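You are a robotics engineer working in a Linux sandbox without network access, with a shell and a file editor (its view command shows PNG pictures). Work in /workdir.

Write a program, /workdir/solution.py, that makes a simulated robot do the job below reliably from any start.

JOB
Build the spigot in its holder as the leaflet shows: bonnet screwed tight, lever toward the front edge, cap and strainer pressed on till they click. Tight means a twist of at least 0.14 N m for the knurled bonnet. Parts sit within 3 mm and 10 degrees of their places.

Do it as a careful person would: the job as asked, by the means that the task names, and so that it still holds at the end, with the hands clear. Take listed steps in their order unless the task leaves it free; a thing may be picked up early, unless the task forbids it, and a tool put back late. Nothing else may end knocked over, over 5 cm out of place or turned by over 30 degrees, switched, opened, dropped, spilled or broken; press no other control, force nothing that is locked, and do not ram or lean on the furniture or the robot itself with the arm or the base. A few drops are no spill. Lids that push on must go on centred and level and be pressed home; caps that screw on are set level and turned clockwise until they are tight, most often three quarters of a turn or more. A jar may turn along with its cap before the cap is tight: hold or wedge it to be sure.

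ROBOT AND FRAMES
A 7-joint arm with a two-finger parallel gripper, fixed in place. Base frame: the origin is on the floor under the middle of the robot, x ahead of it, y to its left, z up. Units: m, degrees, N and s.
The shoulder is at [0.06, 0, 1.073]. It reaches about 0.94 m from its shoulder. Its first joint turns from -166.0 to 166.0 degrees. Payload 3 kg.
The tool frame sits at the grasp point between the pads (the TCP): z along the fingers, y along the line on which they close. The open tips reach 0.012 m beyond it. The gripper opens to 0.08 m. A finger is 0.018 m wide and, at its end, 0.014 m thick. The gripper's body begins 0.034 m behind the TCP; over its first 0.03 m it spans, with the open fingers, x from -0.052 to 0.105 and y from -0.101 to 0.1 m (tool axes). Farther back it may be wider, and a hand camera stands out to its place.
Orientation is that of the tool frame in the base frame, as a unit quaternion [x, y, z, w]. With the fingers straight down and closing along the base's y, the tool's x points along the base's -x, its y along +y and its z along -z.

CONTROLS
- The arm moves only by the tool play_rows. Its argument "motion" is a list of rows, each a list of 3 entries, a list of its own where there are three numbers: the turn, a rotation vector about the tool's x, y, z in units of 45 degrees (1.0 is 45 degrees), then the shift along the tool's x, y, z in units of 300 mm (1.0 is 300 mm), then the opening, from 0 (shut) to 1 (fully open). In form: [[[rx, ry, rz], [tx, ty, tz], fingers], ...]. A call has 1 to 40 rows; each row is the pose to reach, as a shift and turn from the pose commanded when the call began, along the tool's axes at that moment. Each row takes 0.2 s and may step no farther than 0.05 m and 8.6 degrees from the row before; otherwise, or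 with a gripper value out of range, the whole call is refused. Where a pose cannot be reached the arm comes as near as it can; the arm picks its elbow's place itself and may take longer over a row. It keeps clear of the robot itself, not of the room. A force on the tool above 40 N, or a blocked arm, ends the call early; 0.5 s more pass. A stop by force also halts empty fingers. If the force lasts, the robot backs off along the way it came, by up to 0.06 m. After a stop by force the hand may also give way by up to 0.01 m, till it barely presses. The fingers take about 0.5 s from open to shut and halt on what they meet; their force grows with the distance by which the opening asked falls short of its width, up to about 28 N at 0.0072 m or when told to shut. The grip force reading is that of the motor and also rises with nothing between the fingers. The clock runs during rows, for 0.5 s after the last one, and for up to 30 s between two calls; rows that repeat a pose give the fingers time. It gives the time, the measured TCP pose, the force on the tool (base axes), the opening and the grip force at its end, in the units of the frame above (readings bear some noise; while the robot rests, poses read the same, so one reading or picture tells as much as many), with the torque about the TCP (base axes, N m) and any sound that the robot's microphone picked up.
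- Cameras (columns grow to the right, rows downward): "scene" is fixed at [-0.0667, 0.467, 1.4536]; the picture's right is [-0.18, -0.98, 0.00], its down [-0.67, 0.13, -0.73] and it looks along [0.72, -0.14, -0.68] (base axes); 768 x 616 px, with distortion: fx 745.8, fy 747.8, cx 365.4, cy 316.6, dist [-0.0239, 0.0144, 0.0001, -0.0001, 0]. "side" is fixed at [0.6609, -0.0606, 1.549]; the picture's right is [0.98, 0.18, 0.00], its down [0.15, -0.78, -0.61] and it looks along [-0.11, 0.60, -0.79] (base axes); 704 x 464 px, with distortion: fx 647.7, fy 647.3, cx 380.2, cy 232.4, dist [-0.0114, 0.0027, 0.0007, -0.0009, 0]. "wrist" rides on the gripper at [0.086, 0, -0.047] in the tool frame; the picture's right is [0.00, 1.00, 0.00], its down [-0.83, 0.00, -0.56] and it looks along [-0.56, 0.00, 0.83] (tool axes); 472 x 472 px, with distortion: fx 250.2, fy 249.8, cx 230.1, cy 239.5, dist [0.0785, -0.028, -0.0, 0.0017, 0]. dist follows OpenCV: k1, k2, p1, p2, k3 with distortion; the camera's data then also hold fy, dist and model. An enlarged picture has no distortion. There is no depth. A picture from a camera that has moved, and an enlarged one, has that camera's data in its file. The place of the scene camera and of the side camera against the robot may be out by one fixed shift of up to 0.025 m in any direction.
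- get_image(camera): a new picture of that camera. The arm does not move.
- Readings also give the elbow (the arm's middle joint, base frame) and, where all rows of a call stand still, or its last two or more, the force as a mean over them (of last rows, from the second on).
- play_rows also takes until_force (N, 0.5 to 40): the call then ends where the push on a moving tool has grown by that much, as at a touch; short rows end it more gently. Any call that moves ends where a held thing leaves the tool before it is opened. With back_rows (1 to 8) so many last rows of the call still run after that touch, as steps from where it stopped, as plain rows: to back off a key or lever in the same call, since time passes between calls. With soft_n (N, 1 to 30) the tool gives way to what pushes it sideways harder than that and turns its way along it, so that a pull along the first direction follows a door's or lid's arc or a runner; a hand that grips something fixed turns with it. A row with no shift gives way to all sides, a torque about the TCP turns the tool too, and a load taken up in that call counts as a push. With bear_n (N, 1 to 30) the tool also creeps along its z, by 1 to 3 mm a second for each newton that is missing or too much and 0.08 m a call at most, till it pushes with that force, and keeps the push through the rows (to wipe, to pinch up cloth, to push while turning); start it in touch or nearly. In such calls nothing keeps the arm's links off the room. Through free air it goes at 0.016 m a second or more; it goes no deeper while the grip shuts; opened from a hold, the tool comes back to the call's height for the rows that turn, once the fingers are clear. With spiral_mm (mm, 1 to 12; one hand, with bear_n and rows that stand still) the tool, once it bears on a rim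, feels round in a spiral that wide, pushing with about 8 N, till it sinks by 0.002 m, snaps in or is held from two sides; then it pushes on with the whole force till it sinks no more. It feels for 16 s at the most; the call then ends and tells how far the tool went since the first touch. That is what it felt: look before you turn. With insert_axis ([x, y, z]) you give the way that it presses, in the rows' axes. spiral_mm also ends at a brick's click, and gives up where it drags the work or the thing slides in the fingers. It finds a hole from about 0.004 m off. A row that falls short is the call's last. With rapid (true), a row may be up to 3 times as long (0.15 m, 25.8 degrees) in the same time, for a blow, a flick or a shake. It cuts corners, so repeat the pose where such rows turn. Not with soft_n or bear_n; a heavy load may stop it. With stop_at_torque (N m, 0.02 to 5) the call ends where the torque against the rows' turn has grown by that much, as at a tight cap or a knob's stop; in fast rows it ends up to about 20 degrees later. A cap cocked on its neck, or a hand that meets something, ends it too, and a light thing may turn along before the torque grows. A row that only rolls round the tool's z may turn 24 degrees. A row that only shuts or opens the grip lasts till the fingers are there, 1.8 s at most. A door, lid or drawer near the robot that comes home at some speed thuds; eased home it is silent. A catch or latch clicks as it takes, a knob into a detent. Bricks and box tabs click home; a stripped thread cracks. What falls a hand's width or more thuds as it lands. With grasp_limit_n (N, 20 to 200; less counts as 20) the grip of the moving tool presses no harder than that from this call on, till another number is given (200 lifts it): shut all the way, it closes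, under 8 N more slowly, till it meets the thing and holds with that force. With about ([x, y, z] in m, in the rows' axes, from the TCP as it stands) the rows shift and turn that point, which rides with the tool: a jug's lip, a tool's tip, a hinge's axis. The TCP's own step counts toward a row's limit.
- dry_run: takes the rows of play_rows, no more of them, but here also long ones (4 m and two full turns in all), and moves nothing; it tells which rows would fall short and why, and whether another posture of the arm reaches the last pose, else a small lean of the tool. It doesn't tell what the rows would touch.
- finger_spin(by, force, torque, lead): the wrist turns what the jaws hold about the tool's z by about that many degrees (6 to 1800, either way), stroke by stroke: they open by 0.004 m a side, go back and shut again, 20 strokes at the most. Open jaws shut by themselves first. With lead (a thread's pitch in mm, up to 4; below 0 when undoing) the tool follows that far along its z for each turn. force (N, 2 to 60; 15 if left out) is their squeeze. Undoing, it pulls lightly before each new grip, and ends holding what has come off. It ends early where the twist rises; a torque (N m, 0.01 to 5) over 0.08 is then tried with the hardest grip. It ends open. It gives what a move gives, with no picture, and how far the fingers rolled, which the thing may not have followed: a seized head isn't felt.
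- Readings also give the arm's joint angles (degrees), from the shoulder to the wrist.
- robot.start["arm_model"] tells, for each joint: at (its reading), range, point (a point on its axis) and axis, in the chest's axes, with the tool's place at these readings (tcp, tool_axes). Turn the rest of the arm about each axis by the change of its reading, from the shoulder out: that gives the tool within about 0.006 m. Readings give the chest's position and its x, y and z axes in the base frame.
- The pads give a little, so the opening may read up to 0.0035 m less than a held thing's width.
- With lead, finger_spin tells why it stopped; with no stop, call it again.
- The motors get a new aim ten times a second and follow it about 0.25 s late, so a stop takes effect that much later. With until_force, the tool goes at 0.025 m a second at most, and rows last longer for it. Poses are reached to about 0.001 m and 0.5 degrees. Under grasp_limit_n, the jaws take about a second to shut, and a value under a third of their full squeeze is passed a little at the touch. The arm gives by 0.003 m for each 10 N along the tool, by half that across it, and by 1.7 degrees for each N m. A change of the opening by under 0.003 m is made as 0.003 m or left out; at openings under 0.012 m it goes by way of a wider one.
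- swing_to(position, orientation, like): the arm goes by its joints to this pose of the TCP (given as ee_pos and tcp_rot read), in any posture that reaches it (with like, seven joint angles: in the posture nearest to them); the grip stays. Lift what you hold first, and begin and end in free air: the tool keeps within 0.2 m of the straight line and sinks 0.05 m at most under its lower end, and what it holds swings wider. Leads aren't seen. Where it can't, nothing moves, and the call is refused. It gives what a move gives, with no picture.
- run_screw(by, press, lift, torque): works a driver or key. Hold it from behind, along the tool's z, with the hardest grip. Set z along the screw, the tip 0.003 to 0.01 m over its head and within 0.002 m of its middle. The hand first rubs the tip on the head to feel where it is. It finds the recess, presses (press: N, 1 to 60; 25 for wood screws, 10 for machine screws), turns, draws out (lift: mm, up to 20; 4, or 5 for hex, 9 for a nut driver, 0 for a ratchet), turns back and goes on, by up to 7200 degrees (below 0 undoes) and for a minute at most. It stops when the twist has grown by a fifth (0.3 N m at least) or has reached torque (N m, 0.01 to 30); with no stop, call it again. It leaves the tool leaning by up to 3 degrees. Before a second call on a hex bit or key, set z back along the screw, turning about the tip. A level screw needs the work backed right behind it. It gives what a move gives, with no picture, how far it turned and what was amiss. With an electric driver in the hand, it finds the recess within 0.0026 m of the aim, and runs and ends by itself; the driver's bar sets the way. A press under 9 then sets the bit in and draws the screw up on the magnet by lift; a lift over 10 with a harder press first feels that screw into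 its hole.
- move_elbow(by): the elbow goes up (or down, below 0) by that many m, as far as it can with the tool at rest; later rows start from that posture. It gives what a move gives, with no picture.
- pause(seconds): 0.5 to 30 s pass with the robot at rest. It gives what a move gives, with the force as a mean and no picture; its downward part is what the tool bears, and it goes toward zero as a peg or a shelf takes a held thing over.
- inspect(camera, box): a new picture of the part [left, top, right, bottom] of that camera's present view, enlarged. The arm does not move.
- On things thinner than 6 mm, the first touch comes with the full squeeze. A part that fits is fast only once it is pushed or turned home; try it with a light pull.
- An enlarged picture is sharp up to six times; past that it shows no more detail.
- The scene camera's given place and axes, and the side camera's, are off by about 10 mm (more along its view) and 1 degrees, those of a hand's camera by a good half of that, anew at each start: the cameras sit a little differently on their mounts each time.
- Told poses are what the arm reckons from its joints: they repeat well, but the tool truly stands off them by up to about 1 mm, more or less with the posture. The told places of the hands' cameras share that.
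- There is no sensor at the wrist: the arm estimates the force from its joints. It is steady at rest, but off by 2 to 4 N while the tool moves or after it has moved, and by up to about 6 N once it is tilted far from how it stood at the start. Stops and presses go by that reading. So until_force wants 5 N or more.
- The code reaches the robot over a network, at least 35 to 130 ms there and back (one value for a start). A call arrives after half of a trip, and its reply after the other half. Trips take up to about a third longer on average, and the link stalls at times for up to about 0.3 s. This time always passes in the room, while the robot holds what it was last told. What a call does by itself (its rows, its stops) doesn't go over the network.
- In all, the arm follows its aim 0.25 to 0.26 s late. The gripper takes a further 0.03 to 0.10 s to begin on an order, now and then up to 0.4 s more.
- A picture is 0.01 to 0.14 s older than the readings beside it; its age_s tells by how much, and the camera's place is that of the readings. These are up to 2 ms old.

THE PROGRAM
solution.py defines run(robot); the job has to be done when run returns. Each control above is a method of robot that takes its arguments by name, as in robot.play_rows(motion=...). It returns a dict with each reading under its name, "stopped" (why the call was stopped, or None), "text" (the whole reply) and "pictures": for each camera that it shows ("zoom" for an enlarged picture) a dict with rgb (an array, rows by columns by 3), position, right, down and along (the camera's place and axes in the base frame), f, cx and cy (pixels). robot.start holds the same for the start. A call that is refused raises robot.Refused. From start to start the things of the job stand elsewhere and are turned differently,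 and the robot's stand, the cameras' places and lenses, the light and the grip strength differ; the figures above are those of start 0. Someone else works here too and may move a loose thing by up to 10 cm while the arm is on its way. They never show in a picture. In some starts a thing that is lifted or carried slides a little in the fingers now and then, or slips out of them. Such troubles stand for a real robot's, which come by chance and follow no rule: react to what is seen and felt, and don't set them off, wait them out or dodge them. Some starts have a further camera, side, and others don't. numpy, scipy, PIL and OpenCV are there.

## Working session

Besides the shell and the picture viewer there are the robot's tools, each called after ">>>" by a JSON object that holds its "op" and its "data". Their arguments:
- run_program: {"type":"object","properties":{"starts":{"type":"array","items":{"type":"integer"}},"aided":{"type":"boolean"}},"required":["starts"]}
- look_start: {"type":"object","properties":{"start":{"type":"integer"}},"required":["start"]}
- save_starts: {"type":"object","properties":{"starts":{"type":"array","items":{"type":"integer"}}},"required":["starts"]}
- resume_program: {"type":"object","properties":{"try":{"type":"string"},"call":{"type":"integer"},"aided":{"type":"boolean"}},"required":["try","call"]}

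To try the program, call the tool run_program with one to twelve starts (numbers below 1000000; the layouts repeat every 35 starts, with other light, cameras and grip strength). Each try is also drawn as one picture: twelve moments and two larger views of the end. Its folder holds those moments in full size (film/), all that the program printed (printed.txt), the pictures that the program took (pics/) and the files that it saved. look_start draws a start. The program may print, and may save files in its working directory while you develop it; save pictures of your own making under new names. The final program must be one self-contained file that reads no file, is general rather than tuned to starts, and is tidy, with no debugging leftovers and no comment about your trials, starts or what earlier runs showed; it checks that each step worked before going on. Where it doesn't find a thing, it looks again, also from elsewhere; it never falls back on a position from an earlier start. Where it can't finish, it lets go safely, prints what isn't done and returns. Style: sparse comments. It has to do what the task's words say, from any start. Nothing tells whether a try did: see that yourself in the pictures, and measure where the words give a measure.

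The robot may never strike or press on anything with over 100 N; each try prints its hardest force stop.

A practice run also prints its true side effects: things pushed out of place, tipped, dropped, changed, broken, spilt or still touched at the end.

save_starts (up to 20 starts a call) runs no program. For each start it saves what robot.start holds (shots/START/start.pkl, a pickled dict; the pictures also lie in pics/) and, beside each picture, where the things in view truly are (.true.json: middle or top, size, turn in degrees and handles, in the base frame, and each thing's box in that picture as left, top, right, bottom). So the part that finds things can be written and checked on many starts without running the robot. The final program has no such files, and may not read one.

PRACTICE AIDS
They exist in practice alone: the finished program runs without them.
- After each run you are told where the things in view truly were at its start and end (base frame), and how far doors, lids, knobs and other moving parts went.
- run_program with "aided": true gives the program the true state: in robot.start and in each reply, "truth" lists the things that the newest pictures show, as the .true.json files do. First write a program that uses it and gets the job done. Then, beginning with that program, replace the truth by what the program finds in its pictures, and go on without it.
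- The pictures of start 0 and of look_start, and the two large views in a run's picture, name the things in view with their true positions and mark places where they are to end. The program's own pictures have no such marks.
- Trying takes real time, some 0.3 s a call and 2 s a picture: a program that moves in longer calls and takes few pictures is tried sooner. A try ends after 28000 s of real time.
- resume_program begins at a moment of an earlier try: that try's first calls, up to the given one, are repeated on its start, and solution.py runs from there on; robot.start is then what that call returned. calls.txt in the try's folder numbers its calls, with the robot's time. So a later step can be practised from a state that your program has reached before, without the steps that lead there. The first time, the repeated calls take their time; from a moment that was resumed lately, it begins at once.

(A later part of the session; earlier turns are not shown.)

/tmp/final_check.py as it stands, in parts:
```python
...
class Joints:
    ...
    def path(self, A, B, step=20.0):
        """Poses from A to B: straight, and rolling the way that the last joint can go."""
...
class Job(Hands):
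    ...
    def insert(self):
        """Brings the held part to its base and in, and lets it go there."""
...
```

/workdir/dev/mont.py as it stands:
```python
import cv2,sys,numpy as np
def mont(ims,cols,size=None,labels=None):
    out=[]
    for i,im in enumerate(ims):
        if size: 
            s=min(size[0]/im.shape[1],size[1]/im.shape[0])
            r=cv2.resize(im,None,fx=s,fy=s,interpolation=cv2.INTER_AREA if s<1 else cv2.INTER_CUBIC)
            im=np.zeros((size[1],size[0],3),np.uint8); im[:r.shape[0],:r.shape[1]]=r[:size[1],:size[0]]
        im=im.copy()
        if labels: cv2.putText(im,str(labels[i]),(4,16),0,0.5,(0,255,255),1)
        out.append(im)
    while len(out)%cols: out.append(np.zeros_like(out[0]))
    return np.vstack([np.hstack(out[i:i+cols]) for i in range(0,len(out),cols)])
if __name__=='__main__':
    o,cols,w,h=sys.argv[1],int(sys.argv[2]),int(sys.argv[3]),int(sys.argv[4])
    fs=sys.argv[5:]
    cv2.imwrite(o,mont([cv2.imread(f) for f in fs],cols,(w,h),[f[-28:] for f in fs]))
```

View /workdir/v/m1.png

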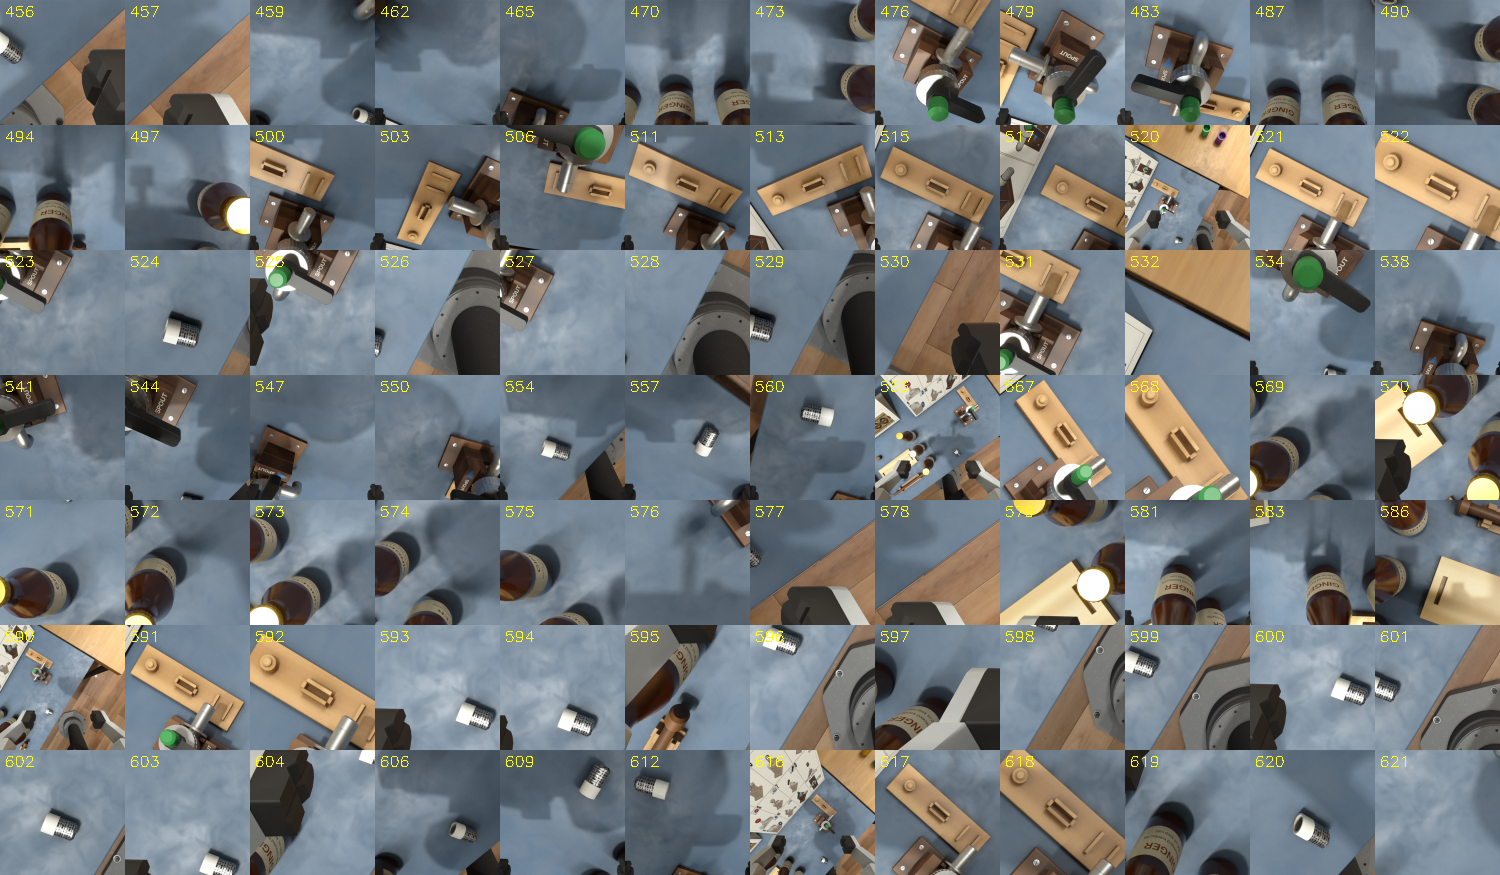

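```bash
cd /workdir && cat src/i_bench.py src/g_room.py
```

```text
# ---------------------------------------------------------------- looking about

class Unfinished(Exception):
    """The job can't go on."""


    """A step went wrong and is worth another try."""


FOUND = 0.45    # the share of a thing's edges that a picture must show
COLOURS = dict(seal=(1.5, 1.1), cap=(0.1, -0.3), gasket=(-0.45, -0.25), grey=(0.15, 0.07), rest=(0.95, 0.42))


class Bench:
    """Looks the bench over and keeps track of what is where."""

    def __init__(self, robot):
        self.arm = Arm(robot)
        self.room = Room(self.arm.joints)
        self.poses = self.room.poses
        self.built, self.fallen, self.last_seen = [], set(), {}
        self.holding, self.held = None, None

    def aimed(self, point, distance, roll, tilt):
        """The tool pose whose camera looks at a point from a distance, with the last joint near roll."""
        T = turn(Z, heading(point - self.arm.joints.shoulder) - roll) @ DOWN @ turn(Y, tilt)
        camera = T @ MOUNT
        return shift(*(point - distance * camera[:3, 2] - camera[:3, 3])) @ T

    def parking(self):
        """An easy pose for the arm, high over the bench."""
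        shoulder = self.arm.joints.shoulder
        return shift(*shoulder[:2], TABLE + 310) @ turn(Z, heading(self.poses["holder"][:3, 3] - shoulder)) @ shift(500) @ turn(Z, 45) @ DOWN

    def soar(self, goal):
        """Goes up above all that stands on the bench, and on to a pose there."""
        arm = self.arm
        arm.move(shift(z=max(TABLE + 310 - arm.aim[2, 3], 0)) @ arm.aim, 40)
        arm.swing(goal)

    def go(self, goal):
        """Travels to a pose; where the arm gets stuck, it begins afresh from high up. False if it doesn't get there."""
        arm = self.arm
        for retry in False, True:
            load = apply(self.held, skin_of(self.holding)) if self.holding else None
            way = self.room.route(arm.aim, goal, max(arm.opening, arm.asked), load)
            if way is None: note("   no route", arm.aim, goal)
            if way is None:
                break
            stopped = arm.travel(way)
            if near(arm.tool, goal, 4, 2):
                return True
            note("   stuck", stopped, arm.tool, goal, arm.reply["joint angles"])
            if "held thing" in str(stopped):
                return False
            if not retry:
                self.soar(self.parking())
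        self.room.balked.append(goal)
        return False

    def overlook(self, point, tilts=(34, 42, 50, 58, 66), rolls=(-160, -130)):
        """A wide picture of the bench round a point, from above all that stands there; None if out of reach."""
        arm = self.arm
        goals = [self.aimed(point, 405 / np.cos(np.radians(tilt - 34)), roll, tilt) for tilt in tilts for roll in rolls]
        for goal, slack in zip(goals, arm.joints.solve(goals)[0]):
            if slack > 12:
                arm.asked = 80
                if not ("leaflet" in self.poses and self.go(goal)):
                    self.soar(goal)
                return arm.look(point, 2000)
        return None

    def others(self, name):
        things = [(shape_of(other), T) for other, T in self.poses.items() if other != name]
        if self.holding not in (None, name):
            things.append((SHAPES[self.holding], self.arm.tool @ self.held))
        return things

    def sight(self, name, T, size=None):
        """A close picture of a thing, which knows what may hide parts of it."""
        shape = shape_of(name)
        middle = apply(T, shape.middle)
        view = self.arm.look(middle, size or min(2 * shape.radius + 14, 190))
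        view.screens = [(finger_shape(self.arm.opening), view.tool, 0.3)]
        view.screens += [(other, P, -0.1) for other, P in self.others(name)
                         if norm(apply(P, other.middle) - middle) < other.radius + shape.radius + 40]
        note("   sight", name, view, [(shape, T)])
        return view

    def coloured(self, name, view, at):
        """Which of the places at in a view have a part's colour."""
        tint = np.transpose([sample(channel, at) for channel in tints(view)[:2]]) - self.bench[:2]
        colours = np.array(list(COLOURS))[norm(tint[:, None] - list(COLOURS.values()), axis=2).argmin(1)]
        return colours == (name if name in COLOURS else "grey")

    def likeness(self, name, T, view, least=0.1):
        """How much of a part's near side has the part's colour in a view; 0 if less than the share least is in sight."""
        shape, points = SHAPES[name], apply(T, skin_of(name))
        facing = shape.distance(apply(inv(T), points - unit(view.eye - points))) < -0.4
        front = points[facing & ~hidden(points, view.eye, [(shape, T, -0.3)])]
        seen = front[view.inside(view.project(front)) & ~hidden(front, view.eye, view.screens)]
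        return self.coloured(name, view, view.project(seen)).mean() if len(seen) > least * len(front) else 0

    def credible(self, name, T, score, view, least=0.1):
        """Glossy parts mirror other colours, so the better the edges fit, the less is asked of the colour."""
        return score > 0.36 and self.likeness(name, T, view, least) > np.clip(1.1 - score, 0.3, 0.6)

    def vantage_points(self):
        """Where the holder seems to be in the fixed cameras' pictures, and then all round the robot."""
        shoulder = self.arm.joints.shoulder
        for camera, picture in self.arm.robot.start["pictures"].items():
            if camera != "wrist":
                yield from holder_spots(View(picture, told_pose(picture)), shoulder)[:2]
        for bearing in (0, 45, 90, -45, -90):
            yield apply(turn(Z, bearing), 600 * X) + (shoulder[0], shoulder[1], TABLE)

    def find_holder(self):
        for point in self.vantage_points():
            overview = self.overlook(point, (58, 50, 66, 42, 34))
            for spot in holder_spots(overview, self.arm.joints.shoulder)[:2] if overview else ():
                view = self.sight("holder", shift(*spot), 190)
                guesses = [shift(*spot) @ turn(Z, yaw) for yaw in range(0, 180, 10)]
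                T, score = search(SHAPES["holder"], guesses, [view], (30, 30, 0), 3, (30, 30, 10, 1, 1, 20))
                note("holder", T, score)
                if score > 0.55:
                    self.poses["holder"] = arrow_first(view, T)
                    self.sightings, self.pads, self.leaflet_score = [(view, self.poses["holder"])], [], 0.3
                    self.learn_camera()
                    overview.pose = self.arm.camera(overview.tool)
                    self.bench = bench_tints(overview, self.poses["holder"])
                    note("bench", self.bench * 10)
                    return self.note_leaflet(overview)
        raise Unfinished("the holder was not found")

    def learn_camera(self):
        """Works out how the wrist camera sits on its mount from the open fingers and the views of the holder so far."""
        arm = self.arm
        if not self.pads:
            views = [arm.look(apply(arm.tool, (5, y, -4)), 52) for y in (-50, 50)]
            T, score = search(SHAPES["pads"], [arm.tool], views, (24, 24, 24), 1.5, (10, 10, 10, 1, 1, 1))
            self.pads = [(view, T) for view in views] * bool(score > 0.6)
        arm.eye_error, self.poses["holder"], misfit = calibrate(self.sightings, self.pads, self.poses["holder"])
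        self.room.level = self.poses["holder"][2, 3]
        note("calibration", len(self.sightings), len(self.pads), arm.eye_error, self.poses["holder"], misfit)
        return misfit

    def circle(self, point, count):
        """Takes the camera round a point, and yields at so many places."""
        for roll, tilt, distance in (-150, 5, 190), (-60, 5, 180), (40, 5, 190), (-100, 10, 220), (0, 10, 230), (-150, 25, 200), (-20, 34, 260):
            goal, self.arm.asked = self.aimed(point, distance, roll, tilt), 80
            if count and self.room.gap([goal], 80) > 15 and self.go(goal):
                count -= 1
                yield

    def circle_holder(self):
        """Close views of the holder from several sides make that exact."""
        for _ in self.circle(apply(self.poses["holder"], SHAPES["holder"].middle), 6):
            view = self.sight("holder", self.poses["holder"], 135)
            T, score = search(SHAPES["holder"], [self.poses["holder"]], [view], (6, 6, 4), 2, (10, 10, 10, 2, 2, 2), keep=2)
            if score > FOUND:
                self.sightings.append((view, T))
                if self.learn_camera() < 2.5 and len(self.sightings) > 3:
                    return
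        raise Unfinished("the wrist camera could not be matched to the holder")

    def note_leaflet(self, overview):
        T, score = find_leaflet(overview, self.poses["holder"])
        if score > self.leaflet_score:
            self.poses["leaflet"], self.leaflet_score = T, score

    def note_bottles(self, overview):
        for place in find_bottles(overview, self.poses["holder"]):
            known = [name for name, T in self.poses.items() if "bottle" in name and norm(T[:3, 3] - place) < 30]
            if known or self.room.clearance(place[None] + 5 * Z, ignore=("bench",)) > 20:
                self.poses[known[0] if known else f"bottle {place.round()}"] = shift(*place)

    def find_rest(self, overview):
        """The rest, and whichever of its parts are still wanted and lie on it."""
        shape, centre = SHAPES["rest"], overview.on_level(overview.centre, self.room.level)
        slack, before = (10, 10, 0.3, 0, 0, 10), self.poses.get("rest")
        T = before
        if T is None or refine(shape, T, [overview], slack, (3, 1.5))[1] < FOUND:
            T = search(shape, [shift(*centre) @ turn(Z, a) for a in range(0, 180, 6)], [overview], (300, 300, 0), 5, slack)[0]
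        view = self.sight("rest", T)
        view.screens = view.screens[:1]
        T, score = search(shape, [T], [view], (6, 6, 0), 2, slack)
        note("rest", T, score)
        if not self.credible("rest", T, score, view) or norm(T[:3, 3] - self.poses["holder"][:3, 3]) > 330:
            return
        redness = tints(view)[1]
        self.poses["rest"] = T = max((T, T @ turn(Z, 180)), key=lambda P: P[:3, 0] @ before[:3, 0] if before is not None else
                                     sample(redness, view.project(apply(P, 9.5 * RING + (0, 56, 17.2)))).mean())
        moved = before is not None and abs(T - before).max() > 3
        for name, places in ON_REST.items():
            if name not in self.poses or moved and name not in self.built and near(self.poses[name], before @ places[0], 40, 181):
                view = self.sight(name, T @ places[0], 85)
                P, score = search(SHAPES[name], [T @ P for P in places], [view], (15, 15, 0), 1.5, (5, 5, 0.7, 3, 3, 3))
                note(name, "on rest", inv(T) @ P, score, view, [(SHAPES[name], P)])
                if score > FOUND and self.credible(name, P, score, view, 0.4):
                    self.poses[name] = P

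    def fits(self, view, spot, names, extent):
        """For each way in which one of the named parts can lie, its best fit round a spot: (score, name, pose)."""
        foot = shift(spot[0], spot[1], self.room.level)
        for name in names:
            shape = SHAPES[name]
            for T in RESTING[name][:None if name in self.fallen else 1]:
                T = shift(*-apply(T, shape.middle) * (1, 1, 0)) @ T
                upright = abs(T[2, 2]) > 0.9
                yaws = range(0, (PARTS[name].period or 1) if upright else 360, 10)
                T, score = search(shape, [foot @ turn(Z, a) @ T for a in yaws], [view], (extent, extent, 0), 2, (10, 10, 0.7, 1, 1, 15))
                if score > 0.3 and upright and PARTS[name].period:
                    T, score = swivel(shape, T, [view], PARTS[name].period)
                if self.credible(name, T, score, view, 0.5) and self.room.clearance(apply(T, skin_of(name)), ignore=("bench",)) > -3:
                    yield score, name, T

    def identify(self, spot, names):
        """Takes a close picture of a spot, and a second of what shows there, and notes which of the named parts it is."""
        for extent in (36, 16):
            view = self.sight("body", shift(spot[0], spot[1], self.room.level - 10), 150)
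            score, name, T = max(self.fits(view, spot, names, extent), key=lambda fit: fit[0], default=(0, None, None))
            note("spot", inv(self.poses["holder"]) @ shift(*spot), name, score, view, [(SHAPES[name], T)] if name else [])
            if not name:
                return
            spot = apply(T, SHAPES[name].middle)
            if score > 0.72:
                break
        if score > FOUND:
            self.poses[name] = T

    def examine(self, name, spot, guesses=()):
        """Looks round a spot from several sides for a part that may lie anyhow and on anything. True if it is there."""
        shape, centre = SHAPES[name], np.r_[spot[:2], self.room.level]
        views = [self.sight(name, shift(*centre + 20 * Z - shape.middle), 170) for _ in self.circle(centre + 20 * Z, 3)]
        screens, best, least = [view.screens for view in views], None, FOUND
        for view in views:
            view.screens = view.screens[:1]
        offsets = grid((36, 36, 60), 3) + 60 * Z
        room = np.min([offsets[:, 2]] + [other.distance(apply(inv(T), centre + offsets)) for other, T in self.others(name)], 0)
        turned = [shift(*centre) @ R @ shift(*-shape.middle) for R in attitudes(name)]
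        heights = [centre[2] - apply(T, shape.corners)[:, 2].min() for T in turned]
        found = candidates(shape, [(T, offsets[(room > h / 2 - 1) & (room < h + 12)]) for T, h in zip(turned, heights)], views, 3, 10)
        tips = [shift(*shape.middle) @ turn(tip) @ shift(*-shape.middle) for tip in grid((9, 9, 0), 4.5)]
        found = [P for T in found for P in candidates(shape, [(T @ tip, grid((4, 4, 4), 1)) for tip in tips], views, 1, 2)]
        for view, hiding in zip(views, screens):
            view.screens = hiding
        found = [refine(shape, T, views, (5, 5, 5, 12, 12, 12), (1.6, 1))[0] for T in found]
        found.sort(key=lambda T: -support(shape, T, views, reach=1))
        found = [T for k, T in enumerate(found) if not any(near(T, other, 1.5, 6) for other in found[:k])]
        for T in [*guesses, *found[:4]]:
            T = swivel(shape, T, views, PARTS[name].period)[0]
            T = refine(shape, T, views, (3, 3, 3, 6, 6, 6), (1.6, 0.8))[0]
            if (sunk := centre[2] - apply(T, shape.corners)[:, 2].min()) > 1:
                T = refine(shape, shift(z=sunk) @ T, views, (5, 5, 0.05, 0.5, 0.5, 6), (3.2, 1.6, 0.8))[0]
            singles = [(*refine(shape, T, [view], (0.6, 0.6, 0.6, 1, 1, 1), (0.8, 0.4, 0.25)), view) for view in views]
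            overlap = max(-3 - self.room.clearance(apply(T, skin_of(name)), ignore=(name,)), 0)
            score = np.mean(sorted(score * self.credible(name, P, score, view) for P, score, view in singles)[-2:]) - overlap / 25
            note('      try', T, np.array([10 * s[1] for s in singles]), np.array([10 * self.likeness(name, s[0], s[2]) for s in singles]), self.room.clearance(apply(T, skin_of(name)), ignore=(name,)))
            if score > least:
                best, least = T, score
        note("examined", name, inv(self.poses["holder"]) @ shift(*centre), best, least, *([views[0], [(shape, best)]] if best is not None else []))
        if best is not None:
            self.poses[name] = best
        return best is not None

    def missing(self):
        return [name for name in PARTS if name not in self.poses]

    def stations(self):
        points = apply(self.poses["holder"], [(140, -50, 0), (-200, -10, 0), (0, -140, 0), (0, 90, 0), (220, 40, 0)])
        return [(point, (-160, -130)) for point in points] + [(point, (-20, -60)) for point in points[:3]]

    def scan(self, point, rolls, effort):
        """Looks for the missing parts round a point. Returns the spots where something else seems to lie."""
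        overview, tried = self.overlook(point, rolls=rolls), []
        if not overview:
            return []
        self.note_leaflet(overview)
        self.note_bottles(overview)
        if any(name not in self.poses for name in ON_REST):
            self.find_rest(overview)
        while True:
            known = self.others(None) + [(finger_shape(80), overview.tool)]
            spots = part_spots(overview, self.poses["holder"], known, 0.004 if effort else 0.012)
            fresh = [spot for spot in spots if all(norm(spot - other) > 22 for other in tried)]
            if not fresh or not self.missing() or len(tried) > 8 + effort:
                return spots
            tried.append(fresh[0])
            self.identify(fresh[0], self.missing())

    def survey(self):
        """Looks the bench over on both sides of the holder, and from more places while a part is missing."""
        for k, station in enumerate(self.stations()):
            self.scan(*station, k)
            if k > 0 and not self.missing():
                return
            if k > 1:
                self.fallen.update(self.missing())
        note("survey failed", self.missing())

    def hunt(self, name):
        """Looks for a part that has gone astray, first round where it was last seen. True if it is found."""
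        last, examined = np.r_[self.last_seen.get(name, self.poses["holder"][:3, 3])[:2], self.room.level], []
        for k, station in enumerate([(last, (-160, -130))] + self.stations()):
            spots = self.scan(*station, k)[:3]
            if name in self.poses and name in self.fallen:
                T = self.poses.pop(name)
                self.examine(name, apply(T, SHAPES[name].middle), [T])
            if name in self.poses:
                return True
            if k > 1:
                self.fallen.add(name)
            spots += [last, self.poses["holder"][:3, 3]]
            spots += [apply(self.poses["rest"], y * Y) for y in (-56, 0, 56) if "rest" in self.poses]
            for spot in sorted(spots, key=lambda spot: norm(spot - last)) if name in self.fallen else ():
                if len(examined) < 14 and all(norm(spot - other) > 30 for other in examined):
                    examined.append(spot)
                    if self.examine(name, spot):
                        return True
        return False


# ---------------------------------------------------------------- keeping clear

HAND = hand_shape().skin(10)
FINGERS = finger_shape(20).skin(3.5)


def fingers(opening):
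    return FINGERS + np.sign(FINGERS) * Y * (opening - 20) / 2


def shape_of(name):
    return SHAPES[name.split()[0]]


@cache
def skin_of(name):
    return SHAPES[name].skin(4)


class Room:
    """What stands where, and how near the robot comes to it."""

    def __init__(self, joints, level=TABLE, poses=()):
        self.joints, self.level, self.poses = joints, level, dict(poses)
        self.balked = []    # tool poses that the arm failed to get to

    def copy(self):
        return Room(self.joints, self.level, self.poses)

    def clearance(self, points, radius=0.0, ignore=()):
        """The least gap between balls round points and the room, up to 30 mm."""
        least = 30 if "bench" in ignore else min(30, points[:, 2].min() - radius - self.level + 0.5)
        for name, T in self.poses.items():
            shape = shape_of(name)
            near = norm(points - apply(T, shape.middle), axis=1) < shape.radius + radius + max(least, 0)
            if name not in ignore and near.any():
                least = min(least, shape.distance(apply(inv(T), points[near])).min() - radius)
        return least

    def gap(self, poses, opening, load=None, ignore=(), enough=0.5, spare=3):
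        """The least gap between the room and the robot with its load, which is points in the tool's frame.

        With an opening of None the fingers don't count. Once the gap is below enough, it isn't worked out further.
        There is no gap unless the joints keep spare degrees from their limits."""
        poses, least = np.array(poses), 30
        for points, radius in (HAND, 3), (None if opening is None else fingers(opening), 0), (load, 0):
            if points is not None:
                placed = points @ poses[:, :3, :3].transpose(0, 2, 1) + poses[:, None, :3, 3]
                least = min(least, self.clearance(placed.reshape(-1, 3), radius, ignore))
            if least < enough:
                return least
        slack, joints, _ = self.joints.solve(poses)
        elbow, wrist, flange = joints[:, 3], joints[:, 4], poses[:, :3, 3] - 207 * poses[:, :3, 2]
        links = np.vstack([wrist + k * (elbow - wrist) for k in (0, 0.15, 0.3, 0.45, 0.6)] + [(wrist + flange) / 2])
        return min(least, self.clearance(links, 68, ignore)) if slack.min() > spare else -np.inf

    def route(self, A, B, opening, load=None):
        """The lowest way from A to B that goes up, across and down with room to spare, or None."""
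        need = max(min(self.gap([A, B], opening, load, enough=-3, spare=-2), 8) - 1.5, -3)
        for need, last, inward in (need, B, 0), (need, B @ shift(z=-40), 0), (need, B, 0.5), (min(need, 0.3), B, 0):
            for height in min(A[2, 3], last[2, 3]) + np.array([0, 15, 30, 50, 70, 90, 120, 160, 210, 280]):
                up, over = (shift(*max(height - T[2, 3], 0) * (Z + inward * unit((self.joints.shoulder - T[:3, 3]) * (1, 1, 0)))) @ T
                            for T in (A, last))
                across = [up] + self.joints.path(up, over, 15)
                ends = [T for a, b in ((A, up), (over, last), (last, B)) for T in self.joints.path(a, b, 15)]
                if self.gap(across, opening, load, enough=12) > 12 and self.gap(ends, opening, load, enough=need, spare=-2) > need:
                    legs = [self.joints.path(a, b, 30) for a, b in pairwise([A, up, over, last, B]) if not np.allclose(a, b)]
                    return [T for leg in legs for T in leg + leg[-1:]][:-1] or [B]
        return None
```

```bash
cd /workdir && python3 - <<'E'
import sys,glob,os,cv2
sys.path.insert(0,'/workdir/dev')
from mont import mont
fs=sorted(glob.glob('/workdir/runs/073_start241/pics/*_zoom.png'))
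ks=[int(os.path.basename(f)[:3]) for f in fs]
i=ks.index(446)
fs=fs[i-14:i+2]+[f for f in fs if os.path.basename(f)[:3] in('566','616','586','595')]
ims=[cv2.imread(f) for f in fs]; lab=[os.path.basename(f)[:3] for f in fs]
cv2.imwrite('/workdir/v/m1.png',mont(ims,5,(280,280),lab))
E
cat /tmp/mock_a.txt | tail -n +25 | cut -c1-220
```

```text
24 stand 13 parts 11 96s  | H:gasket
```

View /workdir/v/m1.png

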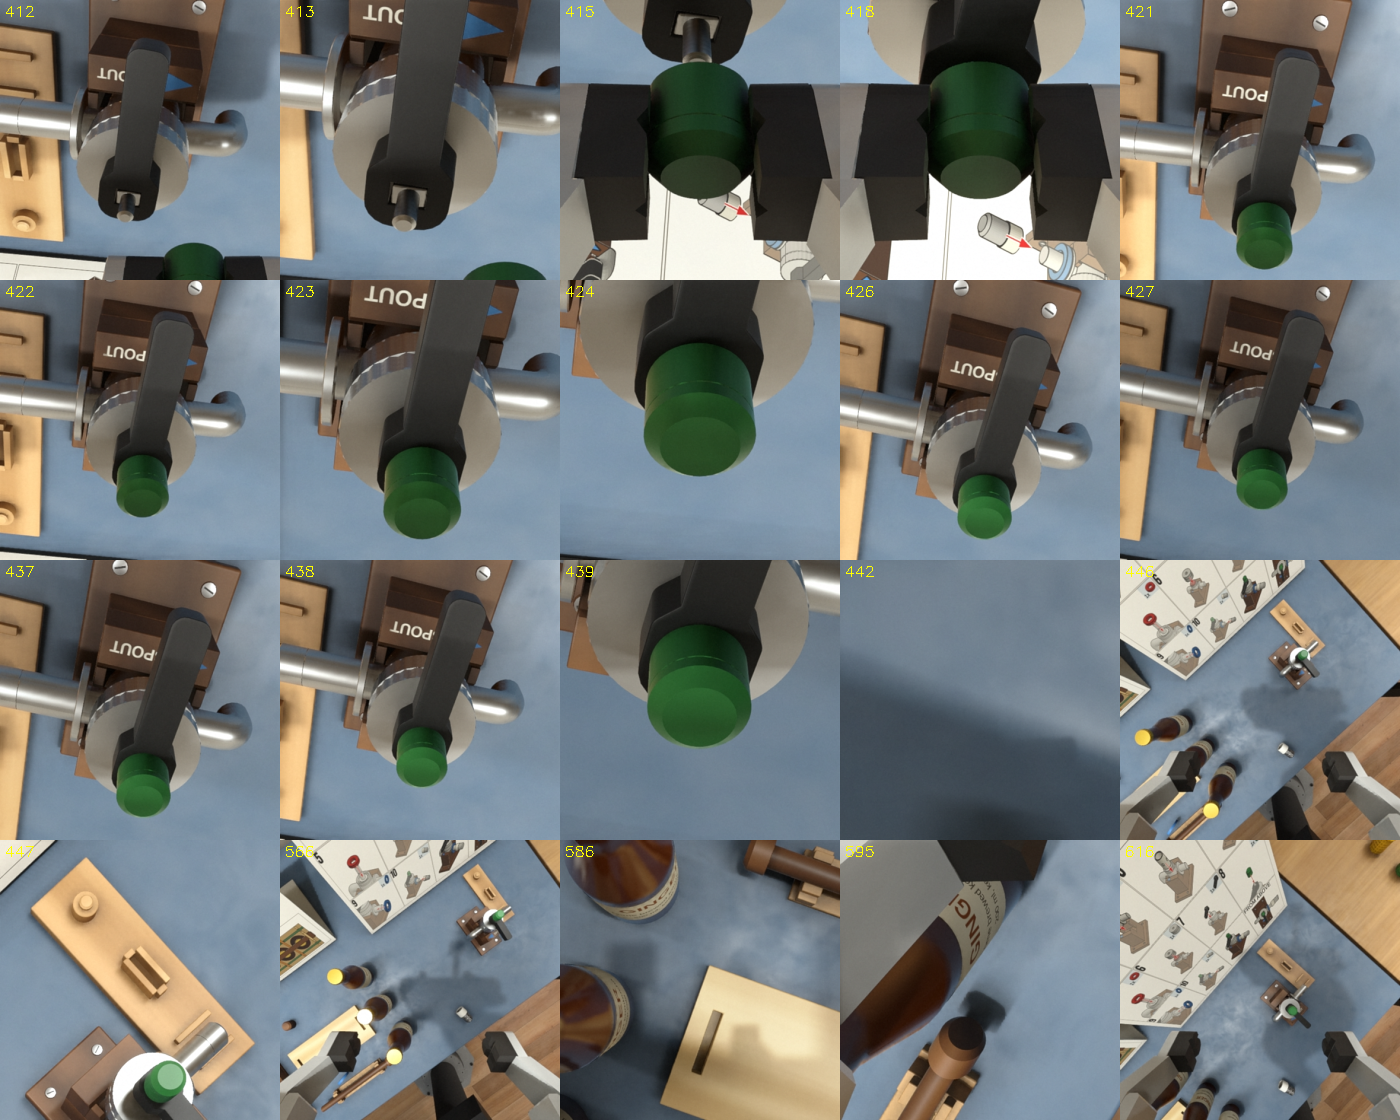

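```bash
cd /workdir && python3 - <<'E'
import sys,glob,os,cv2
sys.path.insert(0,'/workdir/dev')
from mont import mont
fs=sorted(glob.glob('/workdir/runs/073_start241/pics/*_zoom.png'))
fs=[f for f in fs if 44<=int(os.path.basename(f)[:3])<=175]
ims=[cv2.imread(f) for f in fs]; lab=[os.path.basename(f)[:3] for f in fs]
cv2.imwrite('/workdir/v/m1.png',mont(ims,11,(135,135),lab))
E

```

```text
(no output)
```

View /workdir/v/m1.png

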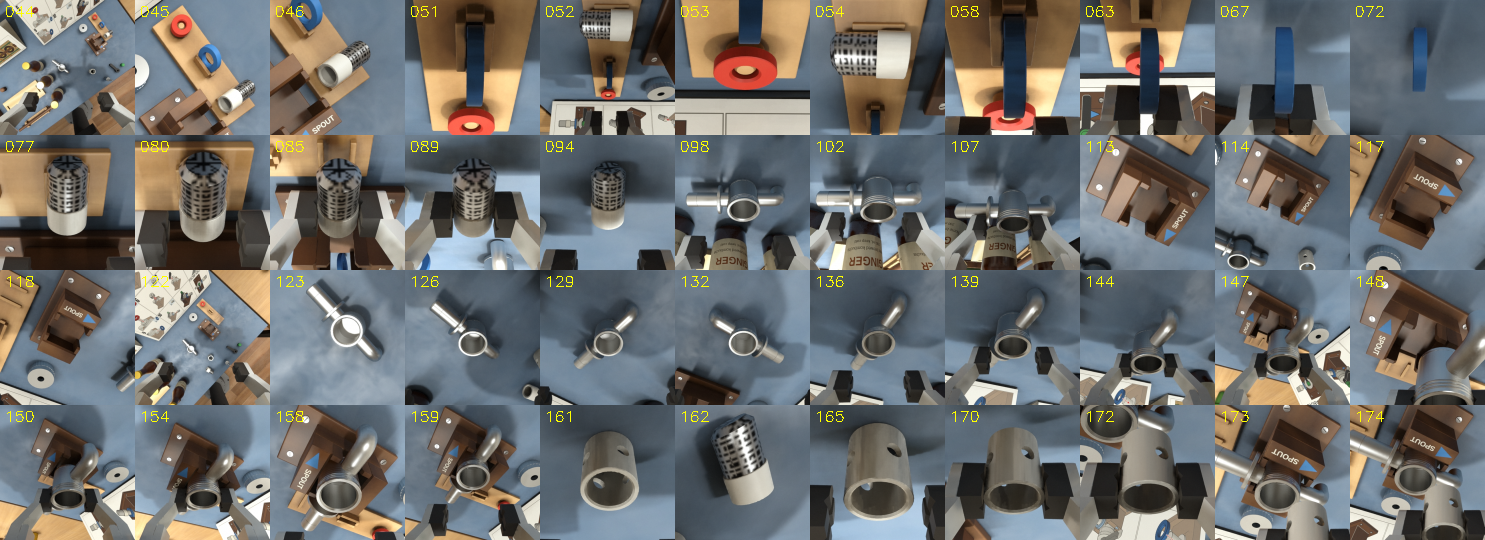

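```bash
cd /workdir && python3 - <<'E'
import sys,glob,os,cv2
sys.path.insert(0,'/workdir/dev')
from mont import mont
ks=['044','122','446','566']
ims=[cv2.imread(f'/workdir/runs/073_start241/pics/{k}_zoom.png') for k in ks]
print(ims[0].shape)
cv2.imwrite('/workdir/v/m1.png',mont(ims,2,(620,620),ks))
E
cat src/f_find.py
```

```text
(472, 472, 3)


# ---------------------------------------------------------------- finding things

RING = np.array([turn(Z, a)[:3, 0] for a in range(0, 360, 20)])


def tints(view):
    """Redness against blue and against green for each pixel, as logs of ratios, and the log of brightness."""
    r, g, b = np.log(cv2.GaussianBlur(view.rgb.astype(np.float32), (0, 0), 1.0) + 6).transpose(2, 0, 1)
    return r - b, r - g, (r + g + b) / 3


def shares(view, mask, points):
    """For each row of points, the share that falls on a mask."""
    at = view.project(points)
    u, v = np.clip(np.rint(at).astype(int), 0, view.size - 1).transpose(2, 0, 1)
    return (mask[v, u] & view.inside(at)).mean(1)


def peaks(places, score, least, apart, count):
    """The places with the highest scores, keeping apart."""
    score, found = score.copy(), []
    while len(found) < count and score.max(initial=0) > least:
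        found.append(places[score.argmax()])
        score[norm(places - found[-1], axis=1) < apart] = 0
    return found


def covered(view, things, margin):
    """Which pixels show one of things, a list of (shape, pose), or lie within margin of it."""
    mask = np.zeros(view.rgb.shape[:2], np.uint8)
    for shape, T in things:
        for corners in shape.hulls:
            at = np.clip(view.project(apply(T, corners)), -3e4, 3e4)
            cv2.fillConvexPoly(mask, cv2.convexHull(at.astype(np.int32)), 1)
    return cv2.dilate(mask, np.ones((2 * margin + 1,) * 2, np.uint8)) > 0


def holder_spots(view, shoulder):
    """Places in reach where something of the holder's colour and size stands on the bench, the likeliest first."""
    places = np.r_[shoulder[:2], TABLE] + grid((900, 900, 0), 8)
    places = places[(norm(places - shoulder, axis=1) < 950) & view.inside(view.project(places))]
    warmth, redness, light = tints(view)
    brown = (warmth > 0.25) & (redness > 0.17) & (light < np.percentile(light, 90) - 0.45)
    score = shares(view, brown, places[:, None] + np.vstack([22 * RING + 8 * Z, 22 * RING + 45 * Z, 36 * RING + 8 * Z]))
    score *= shares(view, warmth < 0.05, places[:, None] + np.vstack([95 * RING, 125 * RING]))
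    return peaks(places, score, 0.15, 70, 3)


def arrow_first(view, holder):
    """The holder's pose, or its half turn: the one that has the blue arrow where the picture shows it."""
    weights = np.array([(2, 1, 1), (1, 2, 1), (1, 1, 2), (4 / 3,) * 3]) / 4
    warmth = tints(view)[0]
    return min((holder, holder @ turn(Z, 180)), key=lambda T: sample(warmth, view.project(apply(T, weights @ ARROW))).mean())


def bench_tints(view, holder):
    at = view.project(apply(holder, grid((250, 150, 0), 10)))
    at = at[view.inside(at)]
    return np.array([np.median(sample(tint, at) if len(at) else tint) for tint in tints(view)])


def against_bench(view, holder):
    """The tints of a view less those of the bench round the holder."""
    return np.array(tints(view)) - bench_tints(view, holder)[:, None, None]


def find_leaflet(view, holder):
    """Where the bench's colour gives way to the leaflet's behind the holder: (pose, score)."""
    warmth = against_bench(view, holder)[0]
    poses = np.array([holder @ shift(y=y) @ turn(Z, a) for y in range(100, 340, 4) for a in range(-30, 31, 2)])
    face, front = (np.array([(x, y, z) for x in range(-140, 141, 20) for y, z in row])
                   for row in ([(4, 5), (9, 12)], [(-6, 0), (-16, 0)]))
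    face, front = (points @ poses[:, :3, :3].transpose(0, 2, 1) + poses[:, None, :3, 3] for points in (face, front))
    score = shares(view, warmth > 0.22, face) * shares(view, warmth < 0.22, front)
    return poses[score.argmax()], score.max()


def find_bottles(view, holder):
    """Places where a light, round cap stands over a dark shoulder, as seen from above."""
    warmth, _, light = against_bench(view, holder)
    centre = view.on_level(view.centre, holder[2, 3])
    offsets = grid((220, 220, 0), 2)
    places = (centre + offsets)[:, None]
    score = sweep(SHAPES["bottle"], shift(*centre), [view], offsets, 3.5)
    score *= shares(view, light > 0, places + np.vstack([4 * RING[::3], 10 * RING[::2]]) + 145 * Z)
    score *= shares(view, (warmth > 0.3) & (light < -0.15), places + 18 * RING + 80 * Z)
    return peaks(places[:, 0], score, 0.3, 50, 6)


def part_spots(view, holder, known, least):
    """Places on the bench with edges that none of the known things explains, the likeliest first."""
    u, v = np.rint(view.edge_at).astype(int).T
    edges = np.zeros(view.rgb.shape[:2], np.float32)
    edges[v, u] = np.minimum(view.edge_strength, 0.5)
    explained = covered(view, known, 3)
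    places = apply(holder, grid((380, 280, 0), 5) + 14 * Z)
    places = places[view.inside(view.project(places))]
    density = sample(cv2.GaussianBlur(edges * ~explained, (0, 0), 7), view.project(places))
    bench = shares(view, (abs(against_bench(view, holder)[0]) < 0.25) | explained, places[:, None] + np.vstack([45 * RING, 70 * RING]))
    return peaks(places, np.minimum(density, 0.03 + density / 5) * bench ** 2, least, 28, 30)


def calibrate(sightings, pads, holder):
    """The wrist camera's error on its mount and the holder's pose that suit all that the camera saw.

    sightings of the holder and pads, those of the open fingers, are lists of (view, pose)."""
    terms = []
    for name, seen in ("holder", sightings), ("pads", pads):
        shape = SHAPES[name]
        for view, T in seen:
            stiffness = pull(view, T, *visible(shape, T, view), apply(T, shape.middle), 0.25)[0]
            weight = np.linalg.cholesky(inv(inv(stiffness + 1e-3 * np.eye(6)) + 0.005 * np.eye(6))).T
            terms.append((shape.middle, view.tool, inv(view.pose) @ T, weight, name == "pads"))

    def poses(v):
        return shift(*v[:3]) @ turn(v[3:6]), shift(v[6], v[7], TABLE + v[8]) @ turn(v[9:]) @ turn(Z, heading(holder[:3, 0]))

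    def residuals(v):
        error, H = poses(v)
        out = [v[:3] / 6, v[3:6] / 0.6, v[8:11] / (0.7, 0.1, 0.1)]
        for middle, tool, relative, weight, own in terms:
            T, expected = tool @ MOUNT @ error @ relative, tool if own else H
            out.append(weight @ np.r_[apply(T, middle) - apply(expected, middle), rotvec(T @ inv(expected))])
        return np.concatenate(out)

    fit = least_squares(residuals, np.r_[np.zeros(6), holder[:2, 3], np.zeros(4)], loss="soft_l1", f_scale=2)
    return *poses(fit.x), fit.fun[9:].std()
```

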